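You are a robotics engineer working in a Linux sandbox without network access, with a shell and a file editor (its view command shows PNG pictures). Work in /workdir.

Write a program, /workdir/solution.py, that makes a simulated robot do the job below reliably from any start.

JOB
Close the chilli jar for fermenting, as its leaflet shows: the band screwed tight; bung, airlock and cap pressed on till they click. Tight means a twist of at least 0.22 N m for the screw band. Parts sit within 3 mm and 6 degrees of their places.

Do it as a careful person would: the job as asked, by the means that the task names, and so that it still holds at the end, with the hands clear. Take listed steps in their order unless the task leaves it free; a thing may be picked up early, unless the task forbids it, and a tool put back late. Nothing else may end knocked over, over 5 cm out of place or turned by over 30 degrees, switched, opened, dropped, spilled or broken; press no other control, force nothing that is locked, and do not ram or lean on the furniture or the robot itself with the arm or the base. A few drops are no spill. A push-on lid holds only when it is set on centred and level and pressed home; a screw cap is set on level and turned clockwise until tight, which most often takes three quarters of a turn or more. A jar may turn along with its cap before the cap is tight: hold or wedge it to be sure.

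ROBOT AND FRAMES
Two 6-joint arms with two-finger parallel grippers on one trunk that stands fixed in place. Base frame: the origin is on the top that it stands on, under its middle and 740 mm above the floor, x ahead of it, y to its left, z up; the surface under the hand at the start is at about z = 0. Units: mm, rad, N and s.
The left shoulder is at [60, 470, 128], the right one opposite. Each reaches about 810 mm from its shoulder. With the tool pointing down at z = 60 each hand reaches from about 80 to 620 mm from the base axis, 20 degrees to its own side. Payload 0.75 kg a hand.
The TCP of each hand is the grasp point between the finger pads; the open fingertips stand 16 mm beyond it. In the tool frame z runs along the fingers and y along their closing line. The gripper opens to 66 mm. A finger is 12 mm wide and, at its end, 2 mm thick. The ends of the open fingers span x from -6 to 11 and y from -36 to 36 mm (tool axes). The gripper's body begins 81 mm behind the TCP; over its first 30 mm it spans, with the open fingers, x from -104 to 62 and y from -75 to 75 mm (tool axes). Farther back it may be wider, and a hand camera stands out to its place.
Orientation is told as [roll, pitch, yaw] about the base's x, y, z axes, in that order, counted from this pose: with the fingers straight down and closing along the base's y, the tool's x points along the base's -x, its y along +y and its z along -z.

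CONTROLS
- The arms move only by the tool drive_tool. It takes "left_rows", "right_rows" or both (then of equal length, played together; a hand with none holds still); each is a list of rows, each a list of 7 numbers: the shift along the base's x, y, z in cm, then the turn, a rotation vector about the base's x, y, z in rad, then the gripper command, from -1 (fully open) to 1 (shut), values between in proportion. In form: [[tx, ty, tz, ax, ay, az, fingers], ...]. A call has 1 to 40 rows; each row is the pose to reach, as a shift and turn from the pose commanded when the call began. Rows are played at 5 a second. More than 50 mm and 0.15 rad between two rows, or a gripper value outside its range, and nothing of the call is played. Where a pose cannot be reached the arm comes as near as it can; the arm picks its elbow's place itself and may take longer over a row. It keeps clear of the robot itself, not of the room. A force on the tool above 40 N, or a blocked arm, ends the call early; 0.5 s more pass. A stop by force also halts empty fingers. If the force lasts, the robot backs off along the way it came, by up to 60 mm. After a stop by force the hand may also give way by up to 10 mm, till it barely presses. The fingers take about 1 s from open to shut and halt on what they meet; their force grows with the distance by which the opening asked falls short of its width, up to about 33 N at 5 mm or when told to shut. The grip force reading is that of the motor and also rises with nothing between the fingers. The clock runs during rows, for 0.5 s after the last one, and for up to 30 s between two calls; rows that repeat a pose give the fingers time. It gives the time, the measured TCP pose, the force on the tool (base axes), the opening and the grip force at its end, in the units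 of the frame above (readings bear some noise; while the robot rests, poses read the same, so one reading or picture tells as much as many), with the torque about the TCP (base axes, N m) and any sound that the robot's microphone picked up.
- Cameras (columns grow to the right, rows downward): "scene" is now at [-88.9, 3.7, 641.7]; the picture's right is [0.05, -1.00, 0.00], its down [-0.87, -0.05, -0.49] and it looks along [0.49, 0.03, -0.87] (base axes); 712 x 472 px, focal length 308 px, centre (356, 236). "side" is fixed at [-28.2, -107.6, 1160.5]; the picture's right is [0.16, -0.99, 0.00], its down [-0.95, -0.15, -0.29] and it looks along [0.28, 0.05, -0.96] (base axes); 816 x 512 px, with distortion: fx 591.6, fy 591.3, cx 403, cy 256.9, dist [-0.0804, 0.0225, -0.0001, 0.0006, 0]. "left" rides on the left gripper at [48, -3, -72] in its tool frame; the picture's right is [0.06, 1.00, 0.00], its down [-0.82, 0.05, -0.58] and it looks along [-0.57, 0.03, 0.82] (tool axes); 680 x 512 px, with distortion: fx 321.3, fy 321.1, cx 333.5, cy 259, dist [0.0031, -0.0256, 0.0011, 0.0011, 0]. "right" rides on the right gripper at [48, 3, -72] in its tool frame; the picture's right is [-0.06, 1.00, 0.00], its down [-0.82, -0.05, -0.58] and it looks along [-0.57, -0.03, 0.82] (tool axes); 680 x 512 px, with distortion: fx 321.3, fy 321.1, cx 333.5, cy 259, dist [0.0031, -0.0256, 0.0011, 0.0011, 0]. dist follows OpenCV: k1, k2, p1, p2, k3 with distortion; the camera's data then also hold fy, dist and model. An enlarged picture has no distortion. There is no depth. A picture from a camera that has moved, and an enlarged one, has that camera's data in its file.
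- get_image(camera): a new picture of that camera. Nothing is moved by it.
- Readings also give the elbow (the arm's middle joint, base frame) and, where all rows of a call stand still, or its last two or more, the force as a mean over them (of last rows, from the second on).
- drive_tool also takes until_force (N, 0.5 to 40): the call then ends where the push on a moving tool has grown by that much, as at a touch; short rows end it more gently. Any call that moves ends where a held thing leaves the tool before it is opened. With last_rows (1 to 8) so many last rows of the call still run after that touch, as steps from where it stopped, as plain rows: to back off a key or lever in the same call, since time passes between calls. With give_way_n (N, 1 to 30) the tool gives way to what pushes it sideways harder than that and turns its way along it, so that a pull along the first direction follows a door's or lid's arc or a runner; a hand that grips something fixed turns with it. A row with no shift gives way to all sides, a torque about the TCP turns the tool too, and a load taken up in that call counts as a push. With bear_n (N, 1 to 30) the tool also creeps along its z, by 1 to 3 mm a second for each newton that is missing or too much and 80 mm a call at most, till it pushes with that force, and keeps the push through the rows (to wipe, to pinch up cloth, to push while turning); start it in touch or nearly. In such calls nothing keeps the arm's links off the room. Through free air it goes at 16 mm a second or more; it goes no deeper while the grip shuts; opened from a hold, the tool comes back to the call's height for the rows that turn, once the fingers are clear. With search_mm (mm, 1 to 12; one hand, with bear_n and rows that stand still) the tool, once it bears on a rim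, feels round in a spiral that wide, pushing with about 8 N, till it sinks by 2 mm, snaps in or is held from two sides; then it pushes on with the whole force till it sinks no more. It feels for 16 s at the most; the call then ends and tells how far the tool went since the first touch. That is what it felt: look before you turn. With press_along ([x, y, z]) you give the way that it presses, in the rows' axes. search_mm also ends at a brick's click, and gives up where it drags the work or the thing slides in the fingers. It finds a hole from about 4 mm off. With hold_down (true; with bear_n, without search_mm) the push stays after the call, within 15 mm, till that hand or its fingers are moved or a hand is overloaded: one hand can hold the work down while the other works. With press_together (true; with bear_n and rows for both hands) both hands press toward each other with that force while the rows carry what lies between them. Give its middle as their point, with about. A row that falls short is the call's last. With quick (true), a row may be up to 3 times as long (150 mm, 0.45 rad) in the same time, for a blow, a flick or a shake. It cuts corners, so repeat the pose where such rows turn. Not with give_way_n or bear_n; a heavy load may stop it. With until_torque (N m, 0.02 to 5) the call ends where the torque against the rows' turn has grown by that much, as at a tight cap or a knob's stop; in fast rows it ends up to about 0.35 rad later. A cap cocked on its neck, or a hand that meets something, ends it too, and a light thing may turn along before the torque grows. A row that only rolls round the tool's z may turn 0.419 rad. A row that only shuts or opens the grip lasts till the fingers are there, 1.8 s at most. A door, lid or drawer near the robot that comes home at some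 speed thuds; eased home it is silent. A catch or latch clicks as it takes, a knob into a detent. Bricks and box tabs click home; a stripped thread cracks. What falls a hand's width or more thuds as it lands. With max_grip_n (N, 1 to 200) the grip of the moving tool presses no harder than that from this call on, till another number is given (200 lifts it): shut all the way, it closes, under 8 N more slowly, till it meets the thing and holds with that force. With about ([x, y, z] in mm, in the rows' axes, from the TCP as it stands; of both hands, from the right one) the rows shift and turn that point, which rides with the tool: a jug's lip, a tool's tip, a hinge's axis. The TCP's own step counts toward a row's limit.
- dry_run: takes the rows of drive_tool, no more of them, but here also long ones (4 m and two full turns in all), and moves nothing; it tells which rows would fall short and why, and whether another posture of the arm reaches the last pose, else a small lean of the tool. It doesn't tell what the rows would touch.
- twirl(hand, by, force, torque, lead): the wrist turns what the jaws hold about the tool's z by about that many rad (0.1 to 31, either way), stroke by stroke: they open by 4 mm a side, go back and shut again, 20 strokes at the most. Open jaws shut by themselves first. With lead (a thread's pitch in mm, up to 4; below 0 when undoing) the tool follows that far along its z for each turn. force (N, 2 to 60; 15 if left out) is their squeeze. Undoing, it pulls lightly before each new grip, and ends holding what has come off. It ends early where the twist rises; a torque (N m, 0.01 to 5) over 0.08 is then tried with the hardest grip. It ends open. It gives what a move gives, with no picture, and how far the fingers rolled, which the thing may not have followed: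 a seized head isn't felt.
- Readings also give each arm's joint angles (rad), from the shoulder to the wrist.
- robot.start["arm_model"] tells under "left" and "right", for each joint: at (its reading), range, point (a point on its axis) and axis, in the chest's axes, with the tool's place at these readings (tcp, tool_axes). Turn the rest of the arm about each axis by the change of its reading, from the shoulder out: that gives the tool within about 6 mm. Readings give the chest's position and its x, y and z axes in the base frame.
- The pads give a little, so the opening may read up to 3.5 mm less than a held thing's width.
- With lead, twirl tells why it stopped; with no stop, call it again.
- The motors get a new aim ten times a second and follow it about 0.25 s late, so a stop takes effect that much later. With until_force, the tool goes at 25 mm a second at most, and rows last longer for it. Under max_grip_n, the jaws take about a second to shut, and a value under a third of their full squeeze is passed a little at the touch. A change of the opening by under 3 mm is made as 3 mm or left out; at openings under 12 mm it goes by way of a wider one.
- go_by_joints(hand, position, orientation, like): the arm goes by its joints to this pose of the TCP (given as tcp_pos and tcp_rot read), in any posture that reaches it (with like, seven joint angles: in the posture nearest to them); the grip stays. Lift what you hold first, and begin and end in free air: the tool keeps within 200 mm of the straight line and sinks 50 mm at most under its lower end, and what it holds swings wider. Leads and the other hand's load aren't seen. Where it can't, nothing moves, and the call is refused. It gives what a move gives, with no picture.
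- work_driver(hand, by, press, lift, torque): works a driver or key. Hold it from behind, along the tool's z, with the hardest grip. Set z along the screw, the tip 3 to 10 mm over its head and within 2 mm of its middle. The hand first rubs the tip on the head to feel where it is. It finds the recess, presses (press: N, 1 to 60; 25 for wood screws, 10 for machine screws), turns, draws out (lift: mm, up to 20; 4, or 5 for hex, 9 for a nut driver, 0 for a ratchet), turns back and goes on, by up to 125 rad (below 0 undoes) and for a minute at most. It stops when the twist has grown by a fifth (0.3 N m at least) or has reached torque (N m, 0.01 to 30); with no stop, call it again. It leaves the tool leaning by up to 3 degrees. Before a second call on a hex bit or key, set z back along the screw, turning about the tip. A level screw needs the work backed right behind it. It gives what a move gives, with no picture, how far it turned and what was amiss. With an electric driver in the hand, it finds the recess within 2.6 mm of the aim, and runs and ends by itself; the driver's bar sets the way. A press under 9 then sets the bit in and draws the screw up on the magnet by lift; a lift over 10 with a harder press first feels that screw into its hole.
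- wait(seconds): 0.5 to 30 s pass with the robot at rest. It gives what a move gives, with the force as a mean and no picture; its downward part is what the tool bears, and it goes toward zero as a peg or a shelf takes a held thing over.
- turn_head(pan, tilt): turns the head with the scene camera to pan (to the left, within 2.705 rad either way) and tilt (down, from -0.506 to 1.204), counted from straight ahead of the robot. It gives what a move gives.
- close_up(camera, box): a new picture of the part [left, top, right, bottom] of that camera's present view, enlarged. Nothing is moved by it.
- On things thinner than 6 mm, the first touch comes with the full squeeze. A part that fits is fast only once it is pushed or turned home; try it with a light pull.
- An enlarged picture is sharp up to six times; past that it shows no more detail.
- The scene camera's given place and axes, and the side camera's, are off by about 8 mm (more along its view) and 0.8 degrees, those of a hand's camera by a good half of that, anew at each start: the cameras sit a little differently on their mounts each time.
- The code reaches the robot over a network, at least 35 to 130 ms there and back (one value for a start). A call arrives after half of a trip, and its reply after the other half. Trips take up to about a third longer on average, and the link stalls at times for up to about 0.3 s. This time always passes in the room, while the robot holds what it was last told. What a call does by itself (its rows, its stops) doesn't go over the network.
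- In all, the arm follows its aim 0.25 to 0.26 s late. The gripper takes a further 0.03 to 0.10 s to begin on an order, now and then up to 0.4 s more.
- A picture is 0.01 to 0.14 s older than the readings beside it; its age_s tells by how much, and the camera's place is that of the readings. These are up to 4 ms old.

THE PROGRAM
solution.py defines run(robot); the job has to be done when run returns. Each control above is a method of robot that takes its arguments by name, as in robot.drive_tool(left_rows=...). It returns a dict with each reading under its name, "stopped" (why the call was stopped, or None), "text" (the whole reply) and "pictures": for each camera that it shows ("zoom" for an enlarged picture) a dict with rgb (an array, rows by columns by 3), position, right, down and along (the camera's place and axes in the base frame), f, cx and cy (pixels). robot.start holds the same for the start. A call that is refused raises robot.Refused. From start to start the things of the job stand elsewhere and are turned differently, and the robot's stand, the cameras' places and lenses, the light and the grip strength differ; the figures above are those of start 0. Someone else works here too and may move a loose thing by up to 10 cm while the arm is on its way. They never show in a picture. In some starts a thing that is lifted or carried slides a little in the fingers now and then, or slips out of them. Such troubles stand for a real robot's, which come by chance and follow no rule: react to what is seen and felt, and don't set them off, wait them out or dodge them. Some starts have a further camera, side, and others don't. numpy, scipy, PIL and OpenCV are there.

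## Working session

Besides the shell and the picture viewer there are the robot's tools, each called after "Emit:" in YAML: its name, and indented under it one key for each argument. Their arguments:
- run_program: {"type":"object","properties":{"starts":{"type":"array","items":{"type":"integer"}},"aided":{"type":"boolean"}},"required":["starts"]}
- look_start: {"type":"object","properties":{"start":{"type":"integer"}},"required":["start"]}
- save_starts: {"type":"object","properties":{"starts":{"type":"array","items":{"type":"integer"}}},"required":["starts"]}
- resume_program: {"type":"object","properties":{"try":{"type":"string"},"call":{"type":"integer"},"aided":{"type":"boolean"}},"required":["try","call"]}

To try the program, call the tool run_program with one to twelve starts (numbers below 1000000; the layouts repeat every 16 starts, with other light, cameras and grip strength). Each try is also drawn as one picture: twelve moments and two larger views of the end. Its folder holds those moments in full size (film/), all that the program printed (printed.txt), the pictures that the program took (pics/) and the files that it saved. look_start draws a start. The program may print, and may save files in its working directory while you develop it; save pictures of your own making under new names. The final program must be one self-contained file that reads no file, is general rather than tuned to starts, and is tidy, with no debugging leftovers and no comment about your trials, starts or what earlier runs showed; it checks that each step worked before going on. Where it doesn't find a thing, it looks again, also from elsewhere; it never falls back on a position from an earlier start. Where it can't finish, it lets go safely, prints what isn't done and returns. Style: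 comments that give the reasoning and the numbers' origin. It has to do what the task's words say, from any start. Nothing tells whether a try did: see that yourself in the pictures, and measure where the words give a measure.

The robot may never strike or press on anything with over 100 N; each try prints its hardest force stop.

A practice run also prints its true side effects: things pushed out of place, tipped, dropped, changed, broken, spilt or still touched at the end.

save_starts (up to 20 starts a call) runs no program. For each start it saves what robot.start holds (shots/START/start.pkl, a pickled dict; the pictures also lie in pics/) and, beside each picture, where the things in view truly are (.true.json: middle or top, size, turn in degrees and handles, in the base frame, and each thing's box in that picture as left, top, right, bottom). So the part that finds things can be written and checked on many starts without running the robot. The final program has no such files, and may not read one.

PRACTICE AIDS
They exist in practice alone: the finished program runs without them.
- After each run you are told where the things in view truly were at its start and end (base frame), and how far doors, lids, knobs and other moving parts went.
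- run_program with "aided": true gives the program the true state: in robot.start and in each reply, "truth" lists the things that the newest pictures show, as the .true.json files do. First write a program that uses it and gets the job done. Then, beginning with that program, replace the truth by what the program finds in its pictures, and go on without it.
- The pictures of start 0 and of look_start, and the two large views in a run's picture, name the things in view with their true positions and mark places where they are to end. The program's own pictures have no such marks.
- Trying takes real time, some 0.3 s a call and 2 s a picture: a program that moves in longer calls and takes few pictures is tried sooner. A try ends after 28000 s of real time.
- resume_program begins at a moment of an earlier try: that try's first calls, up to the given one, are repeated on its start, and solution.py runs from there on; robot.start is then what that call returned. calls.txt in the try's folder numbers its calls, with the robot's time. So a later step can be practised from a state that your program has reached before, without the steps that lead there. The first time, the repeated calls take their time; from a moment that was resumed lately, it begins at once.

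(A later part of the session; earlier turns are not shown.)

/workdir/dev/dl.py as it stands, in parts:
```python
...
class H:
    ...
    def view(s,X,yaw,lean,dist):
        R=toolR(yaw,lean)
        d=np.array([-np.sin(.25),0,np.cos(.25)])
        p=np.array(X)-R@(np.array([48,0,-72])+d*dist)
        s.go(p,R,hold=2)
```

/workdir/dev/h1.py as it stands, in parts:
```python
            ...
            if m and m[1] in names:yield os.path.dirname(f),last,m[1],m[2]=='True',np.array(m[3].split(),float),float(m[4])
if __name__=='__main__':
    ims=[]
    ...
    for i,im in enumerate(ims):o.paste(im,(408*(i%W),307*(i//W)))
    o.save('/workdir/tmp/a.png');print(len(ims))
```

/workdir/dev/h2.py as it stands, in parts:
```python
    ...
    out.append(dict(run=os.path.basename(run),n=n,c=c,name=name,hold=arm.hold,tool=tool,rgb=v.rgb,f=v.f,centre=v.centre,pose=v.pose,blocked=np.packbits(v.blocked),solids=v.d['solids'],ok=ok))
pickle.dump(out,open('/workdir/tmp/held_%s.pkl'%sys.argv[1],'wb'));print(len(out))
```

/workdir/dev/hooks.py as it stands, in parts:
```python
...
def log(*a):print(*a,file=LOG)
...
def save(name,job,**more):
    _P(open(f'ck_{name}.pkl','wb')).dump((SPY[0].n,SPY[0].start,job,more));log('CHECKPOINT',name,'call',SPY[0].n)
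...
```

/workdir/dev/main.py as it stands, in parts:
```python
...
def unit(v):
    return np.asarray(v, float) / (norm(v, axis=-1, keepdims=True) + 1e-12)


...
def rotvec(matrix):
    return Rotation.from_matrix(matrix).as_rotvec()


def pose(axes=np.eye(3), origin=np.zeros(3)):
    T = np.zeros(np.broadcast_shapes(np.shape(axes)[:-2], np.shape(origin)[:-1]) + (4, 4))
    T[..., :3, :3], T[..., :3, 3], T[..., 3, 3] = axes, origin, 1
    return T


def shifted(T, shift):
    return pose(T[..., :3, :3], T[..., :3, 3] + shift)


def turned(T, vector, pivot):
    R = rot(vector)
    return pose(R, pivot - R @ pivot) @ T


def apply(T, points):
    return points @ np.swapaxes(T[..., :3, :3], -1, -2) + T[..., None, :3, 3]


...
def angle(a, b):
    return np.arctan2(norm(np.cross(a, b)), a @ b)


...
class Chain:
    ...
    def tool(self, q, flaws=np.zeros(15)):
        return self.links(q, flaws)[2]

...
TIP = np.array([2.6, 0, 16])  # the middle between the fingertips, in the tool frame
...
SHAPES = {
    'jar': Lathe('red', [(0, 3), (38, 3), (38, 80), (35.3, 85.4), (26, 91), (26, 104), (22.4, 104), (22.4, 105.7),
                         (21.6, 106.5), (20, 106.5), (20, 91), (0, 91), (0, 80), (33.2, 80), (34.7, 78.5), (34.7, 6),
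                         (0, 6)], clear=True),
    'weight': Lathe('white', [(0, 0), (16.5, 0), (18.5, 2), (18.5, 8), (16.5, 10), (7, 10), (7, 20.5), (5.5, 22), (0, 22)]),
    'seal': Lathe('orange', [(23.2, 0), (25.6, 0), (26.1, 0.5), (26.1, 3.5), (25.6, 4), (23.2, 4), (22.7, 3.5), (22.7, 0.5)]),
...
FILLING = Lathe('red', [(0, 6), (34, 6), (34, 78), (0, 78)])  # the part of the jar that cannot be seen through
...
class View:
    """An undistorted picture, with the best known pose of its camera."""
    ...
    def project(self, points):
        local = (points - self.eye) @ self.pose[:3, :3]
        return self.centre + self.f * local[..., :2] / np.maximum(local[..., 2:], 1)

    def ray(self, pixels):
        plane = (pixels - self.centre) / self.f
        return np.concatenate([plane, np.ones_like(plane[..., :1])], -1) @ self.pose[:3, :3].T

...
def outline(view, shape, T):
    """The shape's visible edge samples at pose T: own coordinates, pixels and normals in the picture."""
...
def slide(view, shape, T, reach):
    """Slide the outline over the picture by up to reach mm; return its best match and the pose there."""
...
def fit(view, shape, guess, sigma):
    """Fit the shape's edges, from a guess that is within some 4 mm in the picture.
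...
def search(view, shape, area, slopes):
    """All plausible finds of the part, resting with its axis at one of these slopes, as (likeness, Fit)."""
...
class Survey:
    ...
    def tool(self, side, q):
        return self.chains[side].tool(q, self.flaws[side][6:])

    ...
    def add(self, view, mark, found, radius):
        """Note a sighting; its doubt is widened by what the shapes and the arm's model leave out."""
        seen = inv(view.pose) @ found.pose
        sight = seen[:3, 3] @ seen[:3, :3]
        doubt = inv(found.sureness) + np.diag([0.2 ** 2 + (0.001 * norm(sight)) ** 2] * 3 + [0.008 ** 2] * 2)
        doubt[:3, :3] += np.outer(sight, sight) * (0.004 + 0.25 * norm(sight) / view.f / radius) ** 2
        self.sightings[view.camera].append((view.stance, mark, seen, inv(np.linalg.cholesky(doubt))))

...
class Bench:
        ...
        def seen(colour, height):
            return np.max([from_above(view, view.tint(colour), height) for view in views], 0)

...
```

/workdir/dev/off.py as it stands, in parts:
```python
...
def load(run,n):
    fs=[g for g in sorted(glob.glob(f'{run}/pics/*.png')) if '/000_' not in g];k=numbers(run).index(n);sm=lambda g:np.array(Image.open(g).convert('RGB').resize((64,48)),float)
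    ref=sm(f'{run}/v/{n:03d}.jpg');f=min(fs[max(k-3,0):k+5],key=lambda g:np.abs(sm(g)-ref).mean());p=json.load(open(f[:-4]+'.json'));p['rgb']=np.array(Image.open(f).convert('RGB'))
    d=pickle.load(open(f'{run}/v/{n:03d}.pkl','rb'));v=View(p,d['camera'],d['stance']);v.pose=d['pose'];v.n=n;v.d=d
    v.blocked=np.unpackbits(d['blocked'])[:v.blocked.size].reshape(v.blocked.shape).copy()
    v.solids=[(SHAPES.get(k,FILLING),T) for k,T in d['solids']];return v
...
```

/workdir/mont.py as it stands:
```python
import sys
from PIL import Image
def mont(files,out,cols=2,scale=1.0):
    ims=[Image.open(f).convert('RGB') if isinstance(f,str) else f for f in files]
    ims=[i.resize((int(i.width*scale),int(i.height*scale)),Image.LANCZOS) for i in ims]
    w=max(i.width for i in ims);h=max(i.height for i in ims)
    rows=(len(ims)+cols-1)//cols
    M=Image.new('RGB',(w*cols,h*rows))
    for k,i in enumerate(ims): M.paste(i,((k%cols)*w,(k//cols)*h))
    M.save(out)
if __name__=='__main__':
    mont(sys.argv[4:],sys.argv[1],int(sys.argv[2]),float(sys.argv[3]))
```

```bash
cd /workdir; cat > dev/h3.py <<'E'
from off import *
def mk(c):
    p=dict(f=c['f'],cx=c['centre'][0]+.5,cy=c['centre'][1]+.5,rgb=c['rgb'],right=c['pose'][:3,0],down=c['pose'][:3,1],along=c['pose'][:3,2],position=c['pose'][:3,3])
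    v=View(p,'left',None);v.blocked=np.unpackbits(c['blocked'])[:v.blocked.size].reshape(v.blocked.shape).copy()
    v.solids=[(SHAPES.get(k,FILLING),T) for k,T in c['solids']];return v
def slide2(view,shape,T,reach,barred):
    _, pixels, normals = outline(view, shape, T)
    if len(pixels) < 20:return -1.0, T
    scale = view.scale(T[:3, 3]);n = int(reach * scale) + 1
    field = np.pad(view.field(max(1.5, round(scale / 2))), ((0, 0), (n, n), (n, n)))
    every = len(pixels) // 150 + 1
    steps=np.arange(-n,n+1)/scale;a,b=barred@view.pose[:3,:2]
    match = np.where(np.abs(a*steps+b*steps[:,None])<1.5,0,-np.inf)
    for (x, y), (a, b) in zip(np.round(pixels[::every]).astype(int), normals[::every].astype(np.float32)):
        window = field[:, y:y + 2 * n + 1, x:x + 2 * n + 1]
        match = match + window[0] * (a * a - b * b) + window[1] * (2 * a * b)
    y, x = np.unravel_index(match.argmax(), match.shape)
    middle = apply(T, shape.middle[None])[0]
    there = view.eye + view.ray(view.project(middle) + [x - n, y - n]) * view.f / view.scale(middle)
    return match.max() / len(pixels[::every]), shifted(T, there - middle)
def old(view,shape,tool,hold):
    def best_fit(guesses, reach):
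        T = max((slide(view, shape, guess, reach) for guess in guesses), key=lambda each: each[0])[1]
        return fit(view, shape, T, [2] * 3 + [0.08] * 2)
    held=tool@hold;pivot = apply(tool, TIP[None] - Z * 3)[0]
    found = best_fit([shifted(held, unit(pivot - view.eye) * depth) for depth in range(-9, 10, 3)], 8)
    if found.support < 0.4:
        swung = max((best_fit([turned(held, tool[:3, 1] * turn, pivot)], 15) for turn in (0, -0.25, 0.25, -0.5, 0.5, -0.8, 0.8)), key=lambda other: other.support)
        found = swung if swung.support > found.support + 0.15 else found
    return found
def new(view,shape,tool,hold,sig=(2,.8,2,.04,.08),margin=.05):
    def best_fit(guesses, reach):
        T = max((slide2(view, shape, guess, reach, tool[:3,1]) for guess in guesses), key=lambda each: each[0])[1]
        return fit(view, shape, T, sig)
    held=tool@hold;pivot = apply(tool, TIP[None] - Z * 3)[0]
    found=fit(view,shape,held,sig)
    slid = best_fit([shifted(held, unit(pivot - view.eye) * depth) for depth in range(-9, 10, 3)], 8)
    if slid.support>found.support+margin:found=slid
    if found.support < 0.4:
        swung = max((best_fit([turned(held, tool[:3, 1] * turn, pivot)], 15) for turn in (0, -0.25, 0.25, -0.5, 0.5, -0.8, 0.8)), key=lambda other: other.support)
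        found = swung if swung.support > found.support + 0.15 else found
    return found
def series(C,fn):
    res=[];key=None
    for c in C:
        v=c.get('v') or mk(c)
        if (c['run'],c['c'])!=key:hold=c['hold'];key=(c['run'],c['c'])
        f=fn(v,SHAPES[c['name']],c['tool'],hold)
        if f.support>.25:hold=inv(c['tool'])@f.pose
        res.append((f.support,hold))
    return res
if __name__=='__main__':
    C=pickle.load(open('/workdir/tmp/held_%s.pkl'%sys.argv[1],'rb'))
    A,B=series(C,old),series(C,new);ims=[]
    for k,(c,a,b) in enumerate(zip(C,A,B)):
        d=(a[1]-b[1])[:3,3]
        second=k and C[k-1]['c']==c['c'] and C[k-1]['run']==c['run']
        ja,jb=[(R[k][1]-R[k-1][1])[:3,3] if second else (R[k][1]-c['hold'])[:3,3] for R in (A,B)]
        if norm(d)>1.2 or second and max(norm(ja),norm(jb))>1.5 or (a[0]>.25)!=(b[0]>.25):
            print(len(ims),c['run'],c['n'],c['name'],'2nd' if second else '1st','old %.2f'%a[0],ja.round(1),'new %.2f'%b[0],jb.round(1))
            v=mk(c);im=v.rgb.copy()
            for R,col in ((a,(255,0,0)),(b,(0,255,0))):
                for p in outline(v,SHAPES[c['name']],c['tool']@R[1])[1][::2]:cv2.circle(im,tuple(np.round(p*8).astype(int)),9,col,-1,cv2.LINE_AA,3)
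            cv2.putText(im,str(len(ims)),(175,30),0,1,(255,0,255),2);ims.append(Image.fromarray(im[:400,170:510]))
    mont(ims[:20],5,'/workdir/tmp/a.png') if 0 else None
    W=5;H=(len(ims[:20])+W-1)//W;o=Image.new('RGB',(340*W,400*H))
    for i,im in enumerate(ims[:20]):o.paste(im,(340*(i%W),400*(i//W)))
    o.save('/workdir/tmp/a.png')
E
cd dev; time python3 h3.py airlock
```

```text
0 033_start61 338 airlock 2nd old 0.57 [0.3 0.3 1.6] new 0.57 [0.3 0.3 1.5]
1 034_start54 374 airlock 1st old 0.41 [-2.1  2.5  4.3] new 0.46 [ 0.2  0.5 -3.2]
2 034_start54 377 airlock 2nd old 0.43 [ 0.  -3.4 -0.5] new 0.47 [ 0.   0.  -0.9]
3 036_start60 332 airlock 1st old 0.38 [-4.9  0.3  5.5] new 0.41 [-3.6 -0.3  5.8]
4 036_start60 334 airlock 2nd old 0.41 [-0.7 -0.6 -0.3] new 0.59 [ 2.3 -0.2  0.9]
5 041_start89 362 airlock 1st old 0.37 [ 6.6 -1.  -7. ] new 0.42 [-0.7  0.5 -1.2]
6 041_start89 364 airlock 2nd old 0.28 [ 3.5 -2.7  9.6] new 0.41 [-0.6  0.   0.5]
7 041_start89 387 airlock 1st old 0.52 [-11.1   4.3  -3.3] new 0.29 [-9.9  1.  -6.6]
8 047_start94 346 airlock 1st old 0.47 [ 3.1 -1.2 -3. ] new 0.49 [-0.8  0.5  0.1]
9 047_start94 348 airlock 2nd old 0.41 [  0.2  -5.7 -11.7] new 0.43 [-0.   0.2  0. ]
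real	0m16.748s
user	0m16.276s
sys	0m0.668s
```

View /workdir/tmp/a.png

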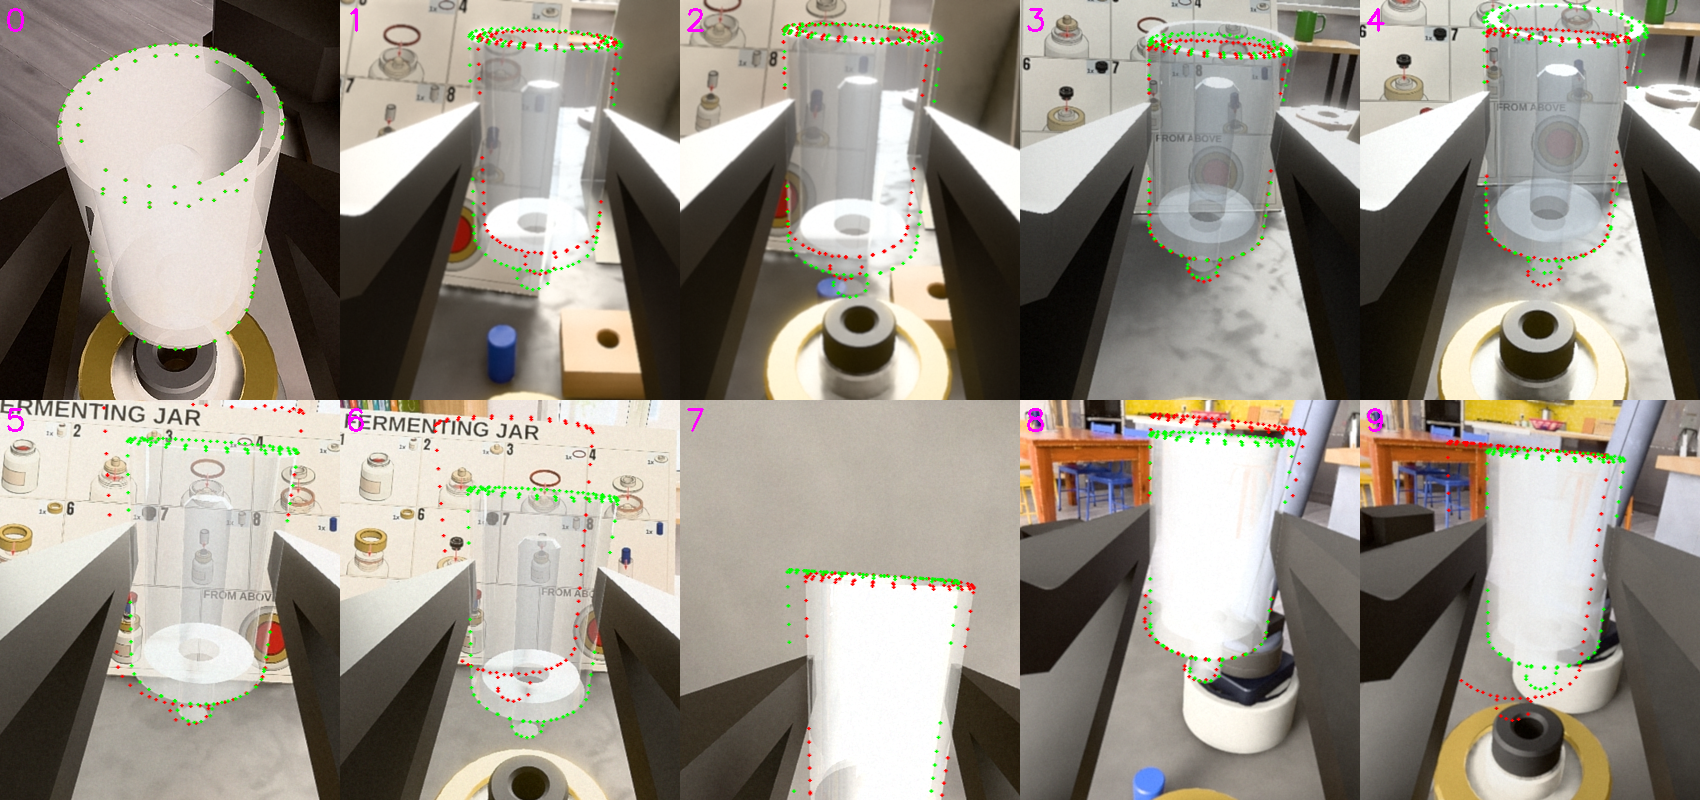

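```bash
cd /workdir; cat > dev/h4.py <<'E'
from h3 import *
def allfit(view,shape,tool,hold,sig=(2,.8,2,.04,.08),margin=.05,top=3):
    def best_fit(guesses, reach,top):
        Ts = sorted((slide2(view, shape, guess, reach, tool[:3,1]) for guess in guesses), key=lambda each: -each[0])[:top]
        return max((fit(view, shape, T, sig) for _,T in Ts),key=lambda f:f.support)
    held=tool@hold;pivot = apply(tool, TIP[None] - Z * 3)[0]
    found=fit(view,shape,held,sig)
    slid = best_fit([shifted(held, unit(pivot - view.eye) * depth) for depth in range(-9, 10, 3)], 8,top)
    if slid.support>found.support+margin:found=slid
    if found.support < 0.4:
        swung = max((best_fit([turned(held, tool[:3, 1] * turn, pivot)], 15,1) for turn in (0, -0.25, 0.25, -0.5, 0.5, -0.8, 0.8)), key=lambda other: other.support)
        found = swung if swung.support > found.support + 0.15 else found
    return found
from functools import partial
V={'old':old,'new':new,'all':partial(allfit,top=7),'all.03':partial(allfit,top=7,margin=.03),'allx':partial(allfit,top=7,sig=(2,.8,2,.08,.08))}
C=pickle.load(open('/workdir/tmp/held_%s.pkl'%sys.argv[1],'rb'));C=[c for c in C if c['name']==sys.argv[2]]
R=series(C,V['all']);rng=np.random.default_rng(1);E={k:[] for k in V};E0={k:[] for k in V}
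for k,c in enumerate(C):
    nxt=k+1<len(C) and C[k+1]['c']==c['c'] and C[k+1]['run']==c['run']
    if not nxt or R[k+1][0]<.3:continue
    ref=R[k+1][1];v=mk(c)
    for rep in range(3):
        a=rng.uniform(0,6.3);h=shifted(turned(ref,Y*rng.normal()*.04,TIP),rng.uniform(3,8)*np.r_[np.cos(a),0,np.sin(a)]) if rep else c['hold']
        for name,fn in V.items():
            f=fn(v,SHAPES[c['name']],c['tool'],h)
            (E if rep else E0)[name].append(norm((inv(c['tool'])@f.pose-ref)[:3,3]) if f.support>.25 else -1)
for name in V:
    for lab,e in (('asis',E0[name]),('slip',E[name])):
        e=np.array(e);print(name,lab,len(e),'unseen',(e<0).sum(),'>1.5',(e>1.5).sum(),'>3',(e>3).sum(),'med %.2f'%np.median(e),end=' | ')
    print()
E
cd dev; (time python3 h4.py airlock airlock) > ../tmp/o1.txt 2>&1 & (cd /workdir/dev; python3 h4.py bung bung; python3 h4.py bung cap) > /workdir/tmp/o2.txt 2>&1; wait; cat /workdir/tmp/o1.txt /workdir/tmp/o2.txt
```

```text
old asis 42 unseen 0 >1.5 5 >3 4 med 0.06 | old slip 84 unseen 2 >1.5 15 >3 10 med 0.08 | 
new asis 42 unseen 0 >1.5 2 >3 0 med 0.07 | new slip 84 unseen 4 >1.5 10 >3 7 med 0.08 | 
all asis 42 unseen 0 >1.5 2 >3 0 med 0.07 | all slip 84 unseen 0 >1.5 8 >3 4 med 0.08 | 
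all.03 asis 42 unseen 0 >1.5 4 >3 2 med 0.07 | all.03 slip 84 unseen 0 >1.5 8 >3 4 med 0.08 | 
allx asis 42 unseen 0 >1.5 2 >3 1 med 0.07 | allx slip 84 unseen 0 >1.5 8 >3 4 med 0.08 | 

real	1m47.014s
user	1m37.719s
sys	0m0.388s
old asis 31 unseen 0 >1.5 9 >3 5 med 0.73 | old slip 62 unseen 0 >1.5 27 >3 11 med 1.15 | 
new asis 31 unseen 0 >1.5 4 >3 4 med 0.23 | new slip 62 unseen 0 >1.5 27 >3 16 med 1.20 | 
all asis 31 unseen 0 >1.5 0 >3 0 med 0.21 | all slip 62 unseen 0 >1.5 21 >3 13 med 0.89 | 
all.03 asis 31 unseen 0 >1.5 2 >3 2 med 0.21 | all.03 slip 62 unseen 0 >1.5 21 >3 15 med 0.87 | 
allx asis 31 unseen 0 >1.5 1 >3 1 med 0.20 | allx slip 62 unseen 0 >1.5 20 >3 12 med 0.88 | 
old asis 38 unseen 0 >1.5 0 >3 0 med 0.04 | old slip 76 unseen 0 >1.5 0 >3 0 med 0.05 | 
new asis 38 unseen 0 >1.5 0 >3 0 med 0.04 | new slip 76 unseen 0 >1.5 0 >3 0 med 0.07 | 
all asis 38 unseen 0 >1.5 0 >3 0 med 0.04 | all slip 76 unseen 0 >1.5 0 >3 0 med 0.08 | 
all.03 asis 38 unseen 0 >1.5 0 >3 0 med 0.04 | all.03 slip 76 unseen 0 >1.5 0 >3 0 med 0.08 | 
allx asis 38 unseen 0 >1.5 0 >3 0 med 0.04 | allx slip 76 unseen 0 >1.5 0 >3 0 med 0.08 | 
```

```bash
cd /workdir; cat > dev/h5.py <<'E'
from h3 import *
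src=open('h4.py').read().split('V={')[0];exec(src)
C=pickle.load(open('/workdir/tmp/held_bung.pkl','rb'));C=[c for c in C if c['name']=='bung']
A,B=series(C,old),series(C,partial(allfit,top=7))
for k,c in enumerate(C):
    if k and C[k-1]['c']==c['c'] and C[k-1]['run']==c['run']:
        L=open(f'/workdir/runs/{c["run"]}/log.txt',errors='ignore').read();i=L.index(f'  v{c["n"]} bung');m=re.search(r'LOWER \[([^\]]*)\]',L[i:]);ck=re.search(r'CHECK bung (\[[^\]]*\]) ([\d.]{4})',L[i:])
        wa,wb=[(c['tool']@R[k][1]-c['tool']@c['hold'])[:3,3] for R in (A,B)]
        left=float(m[1].split()[-1])
        print(c['run'][-7:],'lean %2.0f'%np.degrees(angle(c['hold'][:3,2],-Z)),'old %.2f'%A[k][0],wa.round(1),'new %.2f'%B[k][0],wb.round(1),'left old %.1f new %.1f'%(left,left+wb[2]-wa[2]),ck and ck[1],ck and ck[2])
E
cd dev; python3 h5.py | sed -E 's/ +/ /g'
```

```text
start56 lean 0 old 0.28 [ 0.9 1.8 -4.3] new 0.30 [ 0.5 0.9 -2.4] left old 1.6 new 3.5 [0.08 0.2 1.46] 0.38
start61 lean 0 old 0.29 [-1.7 -4. -1.7] new 0.32 [-1. -2.2 0.4] left old 0.7 new 2.7 [ 0.06 -2.66 2.98] 1.15
start62 lean 0 old 0.32 [-0.1 -1.8 -3.2] new 0.28 [ 0.7 -1.2 -2.9] left old 0.6 new 0.9 [ 0.02 -0.15 0.45] 0.57
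start63 lean 40 old 0.31 [ 0.3 -0.7 -0.6] new 0.32 [ 0.3 -0.7 -0.5] left old 0.6 new 0.6 [ 0.01 -0.08 0.43] 0.35
start69 lean 20 old 0.36 [-1.4 -3.2 -1.1] new 0.36 [-3.1 -6.8 -3.7] left old 0.0 new -2.6 [0.52 0.5 1.19] 0.62
start52 lean 20 old 0.37 [-0.8 0.7 -0.4] new 0.36 [-0.6 0.4 -0.7] left old 0.6 new 0.3 [-0. -0.09 0.86] 0.52
start54 lean 0 old 0.28 [ 0.9 -0.1 -5.6] new 0.28 [ 1.4 -0.8 -7.2] left old 1.2 new -0.4 [ 0.05 -0.07 1.11] 0.61
start57 lean 40 old 0.30 [-0.4 -0.4 -1.6] new 0.30 [-0. -0.7 -1.5] left old 0.7 new 0.7 [ 0.19 -0.44 0.4 ] 0.71
start71 lean 20 old 0.53 [ 0.5 -2.4 2.5] new 0.53 [ 0.5 -2.4 2.5] left old 6.7 new 6.7 [0.1 0.12 0.63] 0.48
start74 lean 10 old 0.33 [-0.8 -0.3 0.5] new 0.33 [-0.6 -0.3 0.6] left old 5.7 new 5.9 [-0.05 -0.18 1.42] 0.37
start60 lean 0 old 0.38 [-0.9 -2.3 1.5] new 0.32 [ 0.6 -1.7 0.7] left old 0.4 new -0.4 [ 0.02 -0.14 0.55] 0.68
start64 lean 20 old 0.30 [ 1.6 -4.4 -1.3] new 0.32 [ 1.5 -3.9 -5.2] left old 0.4 new -3.5 [-0.05 -0.85 1.32] 0.41
start65 lean 60 old 0.39 [-1.5 -1.3 -1.9] new 0.40 [-1.3 -1.1 -1.6] left old 0.2 new 0.5 [ 0.39 -0.52 1.29] 0.58
start66 lean 0 old 0.37 [ 0. -2.1 -1. ] new 0.36 [ 0.6 -1.5 -0.8] left old 0.4 new 0.6 [-0.2 0.11 1.06] 0.35
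start75 lean 20 old 0.43 [ 3. -4.5 -1.1] new 0.45 [ 4.4 -7.1 -3.2] left old 1.0 new -1.2 [-0.19 0.21 1.35] 0.39
start76 lean 0 old 0.35 [ 0.9 -3.8 -0.4] new 0.33 [ 1.7 -3.2 -0.4] left old 1.3 new 1.3 [-0.2 -2.58 5.67] 7.05
start76 lean 0 old 0.34 [ 0.9 1.6 -3.7] new 0.34 [ 1.1 1.8 -3.3] left old 2.1 new 2.5 [-0.44 -1.4 4.56] 1.63
start77 lean 0 old 0.37 [-0.8 -1.4 -0.1] new 0.33 [ 0.1 -0.5 -0.3] left old 1.0 new 0.8 [-0.06 -0.27 1.04] 0.45
start78 lean 0 old 0.29 [-0.7 -1.4 -0. ] new 0.29 [-0.3 -1. 0.4] left old 0.5 new 1.0 [ 0.02 -0.16 0.49] 0.44
start79 lean 40 old 0.32 [-0. -1.8 -0.4] new 0.32 [ 0. -1.8 -0.3] left old 0.3 new 0.3 [0.37 0.76 1.16] 0.66
start80 lean 20 old 0.34 [ 0.7 -0.5 1.5] new 0.34 [ 0.7 -0.5 1.5] left old 0.4 new 0.4 [ 0.02 -1.06 1.16] 0.56
start81 lean 60 old 0.33 [-2.2 -0.3 0.1] new 0.33 [-1.1 -0.3 0.9] left old 2.0 new 2.9 [ 0.19 -0.08 1.58] 0.41
start83 lean 0 old 0.26 [ 0.5 -2.4 -0.8] new 0.26 [ 0.5 -2.1 -0.3] left old 0.9 new 1.4 [-0.21 -0.03 1.1 ] 0.61
start85 lean 20 old 0.39 [-2.1 -3.2 0.2] new 0.39 [-1.2 -0.8 1.8] left old 1.0 new 2.7 [-1.57 -2.94 3.76] 11.4
start85 lean 42 old 0.66 [-0.1 0. -0. ] new 0.66 [-0.1 0. -0.1] left old 1.4 new 1.4 [-0.13 -0.04 1.46] 0.37
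start87 lean 20 old 0.35 [ 1.2 -3.6 -0.4] new 0.35 [ 2.7 -7.7 -3.5] left old 0.2 new -2.9 [0.12 0.12 0.07] 0.37
start88 lean 10 old 0.38 [-0.8 0.8 -1.4] new 0.36 [-0.1 -0.1 -0.8] left old 0.3 new 0.9 [-0.12 -0.18 1.16] 0.42
start89 lean 40 old 0.32 [-0.4 -1.6 -2.7] new 0.33 [-0.4 -1.6 -2.6] left old 6.9 new 7.0 [ 0.47 -1.02 1.31] 0.42
start90 lean 10 old 0.29 [ 0.4 -2.7 -4.8] new 0.29 [ 0.6 -2.7 -5. ] left old 0.8 new 0.7 [-0.04 0.11 0.86] 0.46
tart101 lean 20 old 0.30 [-1.4 -3.3 -1.6] new 0.29 [-3.3 -6.6 -4. ] left old 0.6 new -1.7 [-0.01 0.07 0.54] 0.44
tart103 lean 20 old 0.36 [-0.8 2.3 1.6] new 0.36 [-0.9 1.1 -1. ] left old 0.5 new -2.0 [-0.05 -0.26 1.17] 0.35
tart104 lean 0 old 0.30 [-0.4 -0.4 -1.7] new 0.30 [-0.5 -0.4 -1.6] left old 0.5 new 0.6 [-0.04 0.09 0.66] 0.62
start92 lean 0 old 0.29 [ 0.3 -0.3 -3.2] new 0.32 [-0.1 0.7 -1. ] left old 0.5 new 2.7 [-0.05 0.13 1.17] 0.41
start93 lean 0 old 0.35 [ 1.5 -1.5 -0.1] new 0.35 [ 1.4 -1.4 0.3] left old 0.6 new 1.0 [-0.18 0.11 1. ] 0.33
start94 lean 0 old 0.25 [ 0.7 0.3 -2.9] new 0.25 [ 0.3 1. -1.3] left old -0.5 new 1.1 [0.65 0.3 1.18] 0.56
start95 lean 40 old 0.28 [-1.1 -0.3 1. ] new 0.27 [-0.3 -0.6 1.3] left old -0.5 new -0.2 [0.69 0.26 1.39] 0.38
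start96 lean 20 old 0.31 [-2.2 3.8 4.5] new 0.30 [-1.9 3.6 4.4] left old 1.3 new 1.2 [-0.17 -0.07 1.45] 0.36
start97 lean 60 old 0.36 [-1.3 2.2 -0.9] new 0.35 [-1.4 1.9 -0.8] left old 8.3 new 8.4 [0.12 0.26 3.63] 0.42
start98 lean 10 old 0.37 [ 0.3 -3.2 0. ] new 0.36 [ 0.2 -1.5 1.4] left old 1.9 new 3.3 [-0.01 -0.21 1.41] 0.36
start99 lean 0 old 0.30 [-1.1 -1.3 -1.8] new 0.30 [-0.4 -0.4 -1.1] left old 2.3 new 3.0 [-2.48 -0.39 4.99] 3.27
```

```bash
cd /workdir; cat > dev/h6.py <<'E'
from h3 import *
src=open('h4.py').read().split('V={')[0];exec(src)
C=pickle.load(open('/workdir/tmp/held_bung.pkl','rb'));want=sys.argv[1:]
C=[c for c in C if c['name']=='bung' and c['run'].split('start')[1] in want]
A,B=series(C,old),series(C,partial(allfit,top=7));ims=[];seen=set()
for k,c in enumerate(C):
    if k and C[k-1]['c']==c['c'] and C[k-1]['run']==c['run'] and c['run'] not in seen:
        seen.add(c['run']);v=mk(c);m=v.project(apply(c['tool']@A[k][1],SHAPES['bung'].middle[None]))[0];r=int(20*v.scale((c['tool']@A[k][1])[:3,3]))
        S=400/(2*r);M=np.array([[S,0,200-S*m[0]],[0,S,200-S*m[1]]])
        im=cv2.warpAffine((255*(v.rgb/255.)**.55).astype(np.uint8),M,(400,400),flags=cv2.INTER_CUBIC)
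        for H,col in ((c['hold'],(0,120,255)),(A[k][1],(255,0,0)),(B[k][1],(0,255,0))):
            for p in outline(v,SHAPES['bung'],c['tool']@H)[1][::2]:cv2.circle(im,tuple(np.round((M@np.r_[p,1])*8).astype(int)),8,col,-1,cv2.LINE_AA,3)
        cv2.putText(im,c['run'][-7:],(5,25),0,.8,(255,0,255),2);ims.append(Image.fromarray(im))
        print(c['run'],[((H-c['hold'])[:3,3].round(1),np.degrees(rotvec(H[:3,:3]@c['hold'][:3,:3].T)).round(1)) for H in (A[k][1],B[k][1])])
W=4;H=(len(ims)+W-1)//W;o=Image.new('RGB',(400*W,400*H))
for i,im in enumerate(ims):o.paste(im,(400*(i%W),400*(i//W)))
o.save('/workdir/tmp/a.png')
E
cd dev; python3 h6.py 69 75 87 101 61 85 99 54
```

```text
033_start61 [(array([-4.3, -0.6,  1.6]), array([ 2. , -2.8,  0. ])), (array([-2.4, -0.3, -0.4]), array([ 1.1, -0.3,  0. ]))]
033_start69 [(array([-2.9,  0.4,  2.2]), array([ 0.4, -1.5, -0.1])), (array([-5.7,  0.7,  6. ]), array([-0.1, -4.3,  0. ]))]
034_start54 [(array([-0.5,  0.8,  5.6]), array([ 0.2, -0.1, -0. ])), (array([-1.4,  0.9,  7.2]), array([-0.4,  0.9, -0. ]))]
036_start75 [(array([-4.8,  0.4,  2.7]), array([-0.4, -2.4,  0.1])), (array([-6.9,  0.4,  5.7]), array([-0.4, -4.8,  0.1]))]
041_start85 [(array([-3.7, -0.2,  1.1]), array([ 0.2, -0.9, -0.1])), (array([-1.9, -0.6, -1.3]), array([-0. ,  0.4,  0. ]))]
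041_start87 [(array([-3.5,  0.2,  1.5]), array([ 0.7, -1.7, -0.2])), (array([-6.7,  0.6,  5.7]), array([-0.4, -4.8,  0.2]))]
047_start101 [(array([-2.8,  0.5,  2.7]), array([-0.7, -1.2,  0.3])), (array([-5.7,  0.5,  6.1]), array([-0.5, -3.8,  0.2]))]
047_start99 [(array([-1. , -1.5,  1.7]), array([ 3.8, -1.9, -0. ])), (array([-0.3, -0.5,  1.1]), array([ 0.6, -0.7,  0. ]))]
```

View /workdir/tmp/a.png

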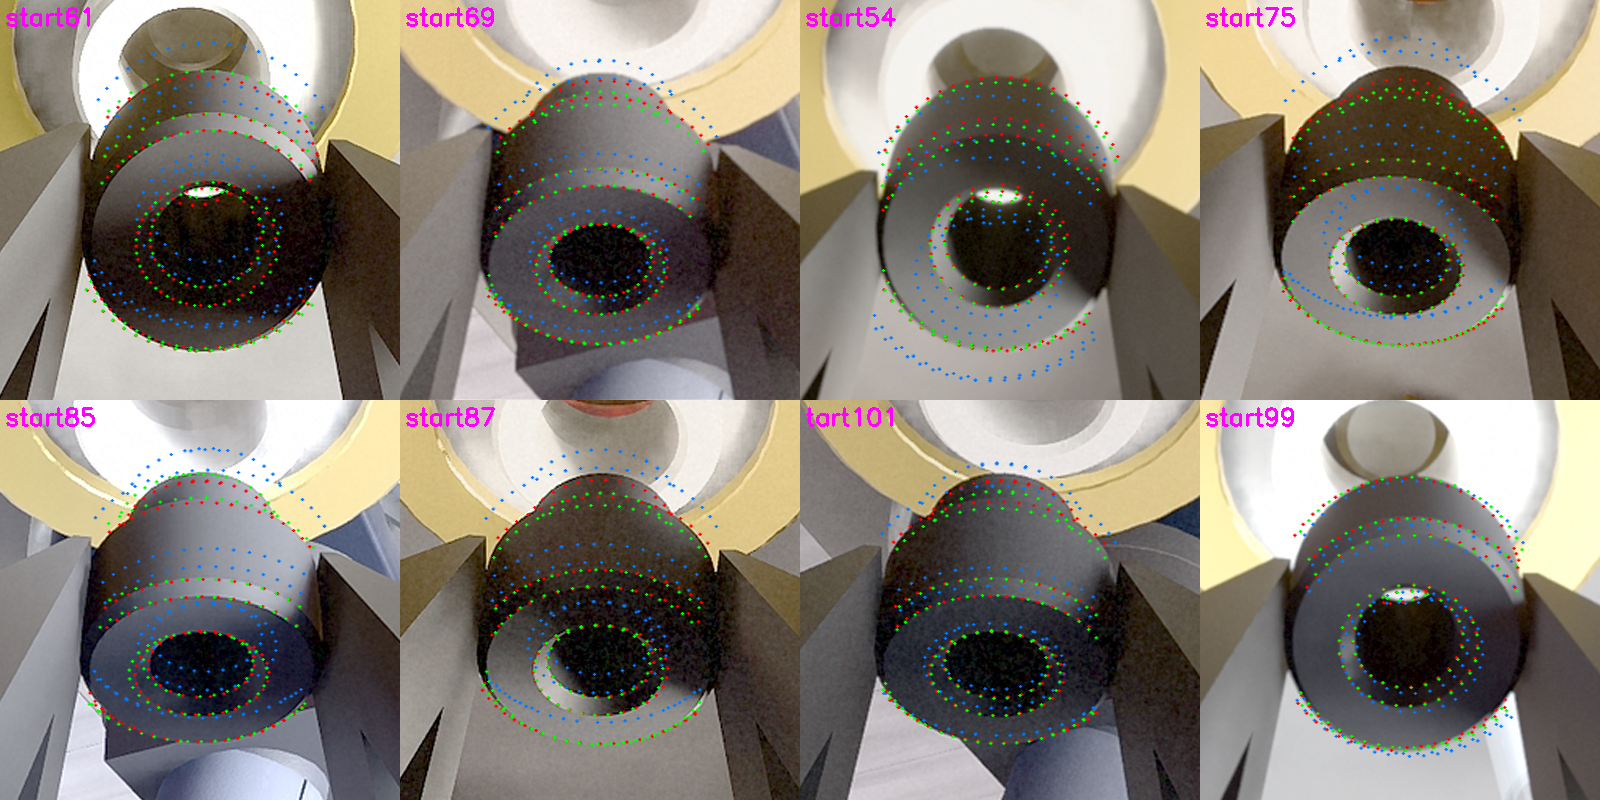

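```bash
cd /workdir; cat > dev/h7.py <<'E'
from h3 import *
from functools import partial
def pen(view,shape,tool,hold,k=.01,sig=(2,.8,2,.04,.08)):
    held=tool@hold;pivot = apply(tool, TIP[None] - Z * 3)[0]
    def best_fit(guesses, reach):
        fits=[fit(view, shape, slide2(view, shape, guess, r, tool[:3,1])[1] if r else guess, sig) for guess,r in zip(guesses,reach)]
        return max(fits,key=lambda f:f.support-k*norm((f.pose-held)[:3,3]) if f.share else -9)
    found = best_fit([held]+[shifted(held, unit(pivot - view.eye) * depth) for depth in range(-9, 10, 3)], [0]+[8]*7)
    if found.support < 0.4:
        swung = max((best_fit([turned(held, tool[:3, 1] * turn, pivot)], [15]) for turn in (0, -0.25, 0.25, -0.5, 0.5, -0.8, 0.8)), key=lambda other: other.support)
        found = swung if swung.support > found.support + 0.15 else found
    return found
V={'old':old,'p.01':pen,'p.015':partial(pen,k=.015),'p.02':partial(pen,k=.02)}
C=pickle.load(open('/workdir/tmp/held_%s.pkl'%sys.argv[1],'rb'));C=[c for c in C if c['name']==sys.argv[2]]
RR={n:series(C,f) for n,f in V.items()}
for n,R in RR.items():
    d=np.array([(R[k][1]-c['hold'])[:3,3] for k,c in enumerate(C) if k and C[k-1]['c']==c['c'] and C[k-1]['run']==c['run']])
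    print(n,'mean',d.mean(0),'sd',d.std(0),'max',np.abs(d).max(0),'unseen',sum(r[0]<=.25 for r in R))
R=RR['p.01'];rng=np.random.default_rng(1);E={k:[] for k in V};E0={k:[] for k in V}
for k,c in enumerate(C):
    nxt=k+1<len(C) and C[k+1]['c']==c['c'] and C[k+1]['run']==c['run']
    if not nxt or R[k+1][0]<.3:continue
    ref=R[k+1][1];v=mk(c)
    for rep in range(3):
        a=rng.uniform(0,6.3);h=shifted(turned(ref,Y*rng.normal()*.04,TIP),rng.uniform(3,8)*np.r_[np.cos(a),0,np.sin(a)]) if rep else c['hold']
        for name,fn in V.items():
            f=fn(v,SHAPES[c['name']],c['tool'],h)
            (E if rep else E0)[name].append(norm((inv(c['tool'])@f.pose-ref)[:3,3]) if f.support>.25 else -1)
for name in V:
    for lab,e in (('asis',E0[name]),('slip',E[name])):
        e=np.array(e);print(name,lab,len(e),'unseen',(e<0).sum(),'>1.5',(e>1.5).sum(),'>3',(e>3).sum(),'med %.2f'%np.median(e),end=' | ')
    print()
E
cd dev; (time python3 h7.py airlock airlock) > ../tmp/o1.txt 2>&1 & (cd /workdir/dev; python3 h7.py bung bung) > /workdir/tmp/o2.txt 2>&1; wait; cat /workdir/tmp/o1.txt /workdir/tmp/o2.txt
```

```text
old mean [ 0.07 -0.29 -0.29] sd [2.39 1.27 3.03] max [10.08  6.92 14.72] unseen 0
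p.01 mean [-0.24  0.03 -0.21] sd [1.71 0.47 2.02] max [5.72 1.45 7.79] unseen 0
p.015 mean [-0.09  0.04 -0.31] sd [1.5  0.46 1.78] max [5.54 1.45 7.79] unseen 0
p.02 mean [-0.09  0.04 -0.31] sd [1.5  0.46 1.78] max [5.54 1.45 7.79] unseen 0
old asis 42 unseen 0 >1.5 4 >3 3 med 0.08 | old slip 84 unseen 3 >1.5 15 >3 10 med 0.09 | 
p.01 asis 42 unseen 0 >1.5 3 >3 2 med 0.07 | p.01 slip 84 unseen 0 >1.5 10 >3 5 med 0.07 | 
p.015 asis 42 unseen 0 >1.5 2 >3 1 med 0.07 | p.015 slip 84 unseen 0 >1.5 11 >3 5 med 0.07 | 
p.02 asis 42 unseen 0 >1.5 2 >3 1 med 0.07 | p.02 slip 84 unseen 0 >1.5 11 >3 6 med 0.08 | 

real	2m39.953s
user	2m24.152s
sys	0m1.050s
old mean [-1.34 -0.16  1.1 ] sd [2.02 0.71 1.86] max [5.67 1.84 5.55] unseen 6
p.01 mean [-1.01 -0.02  0.62] sd [1.9  0.43 1.69] max [5.35 0.82 5.37] unseen 6
p.015 mean [-1.01 -0.02  0.62] sd [1.91 0.43 1.67] max [5.35 0.82 5.37] unseen 6
p.02 mean [-0.97 -0.03  0.56] sd [1.86 0.41 1.63] max [5.35 0.82 5.37] unseen 6
old asis 33 unseen 0 >1.5 7 >3 2 med 0.49 | old slip 66 unseen 0 >1.5 27 >3 17 med 1.08 | 
p.01 asis 33 unseen 0 >1.5 1 >3 0 med 0.20 | p.01 slip 66 unseen 0 >1.5 23 >3 18 med 0.53 | 
p.015 asis 33 unseen 0 >1.5 0 >3 0 med 0.21 | p.015 slip 66 unseen 0 >1.5 24 >3 18 med 0.56 | 
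p.02 asis 33 unseen 0 >1.5 1 >3 0 med 0.23 | p.02 slip 66 unseen 1 >1.5 25 >3 19 med 0.56 | 
```

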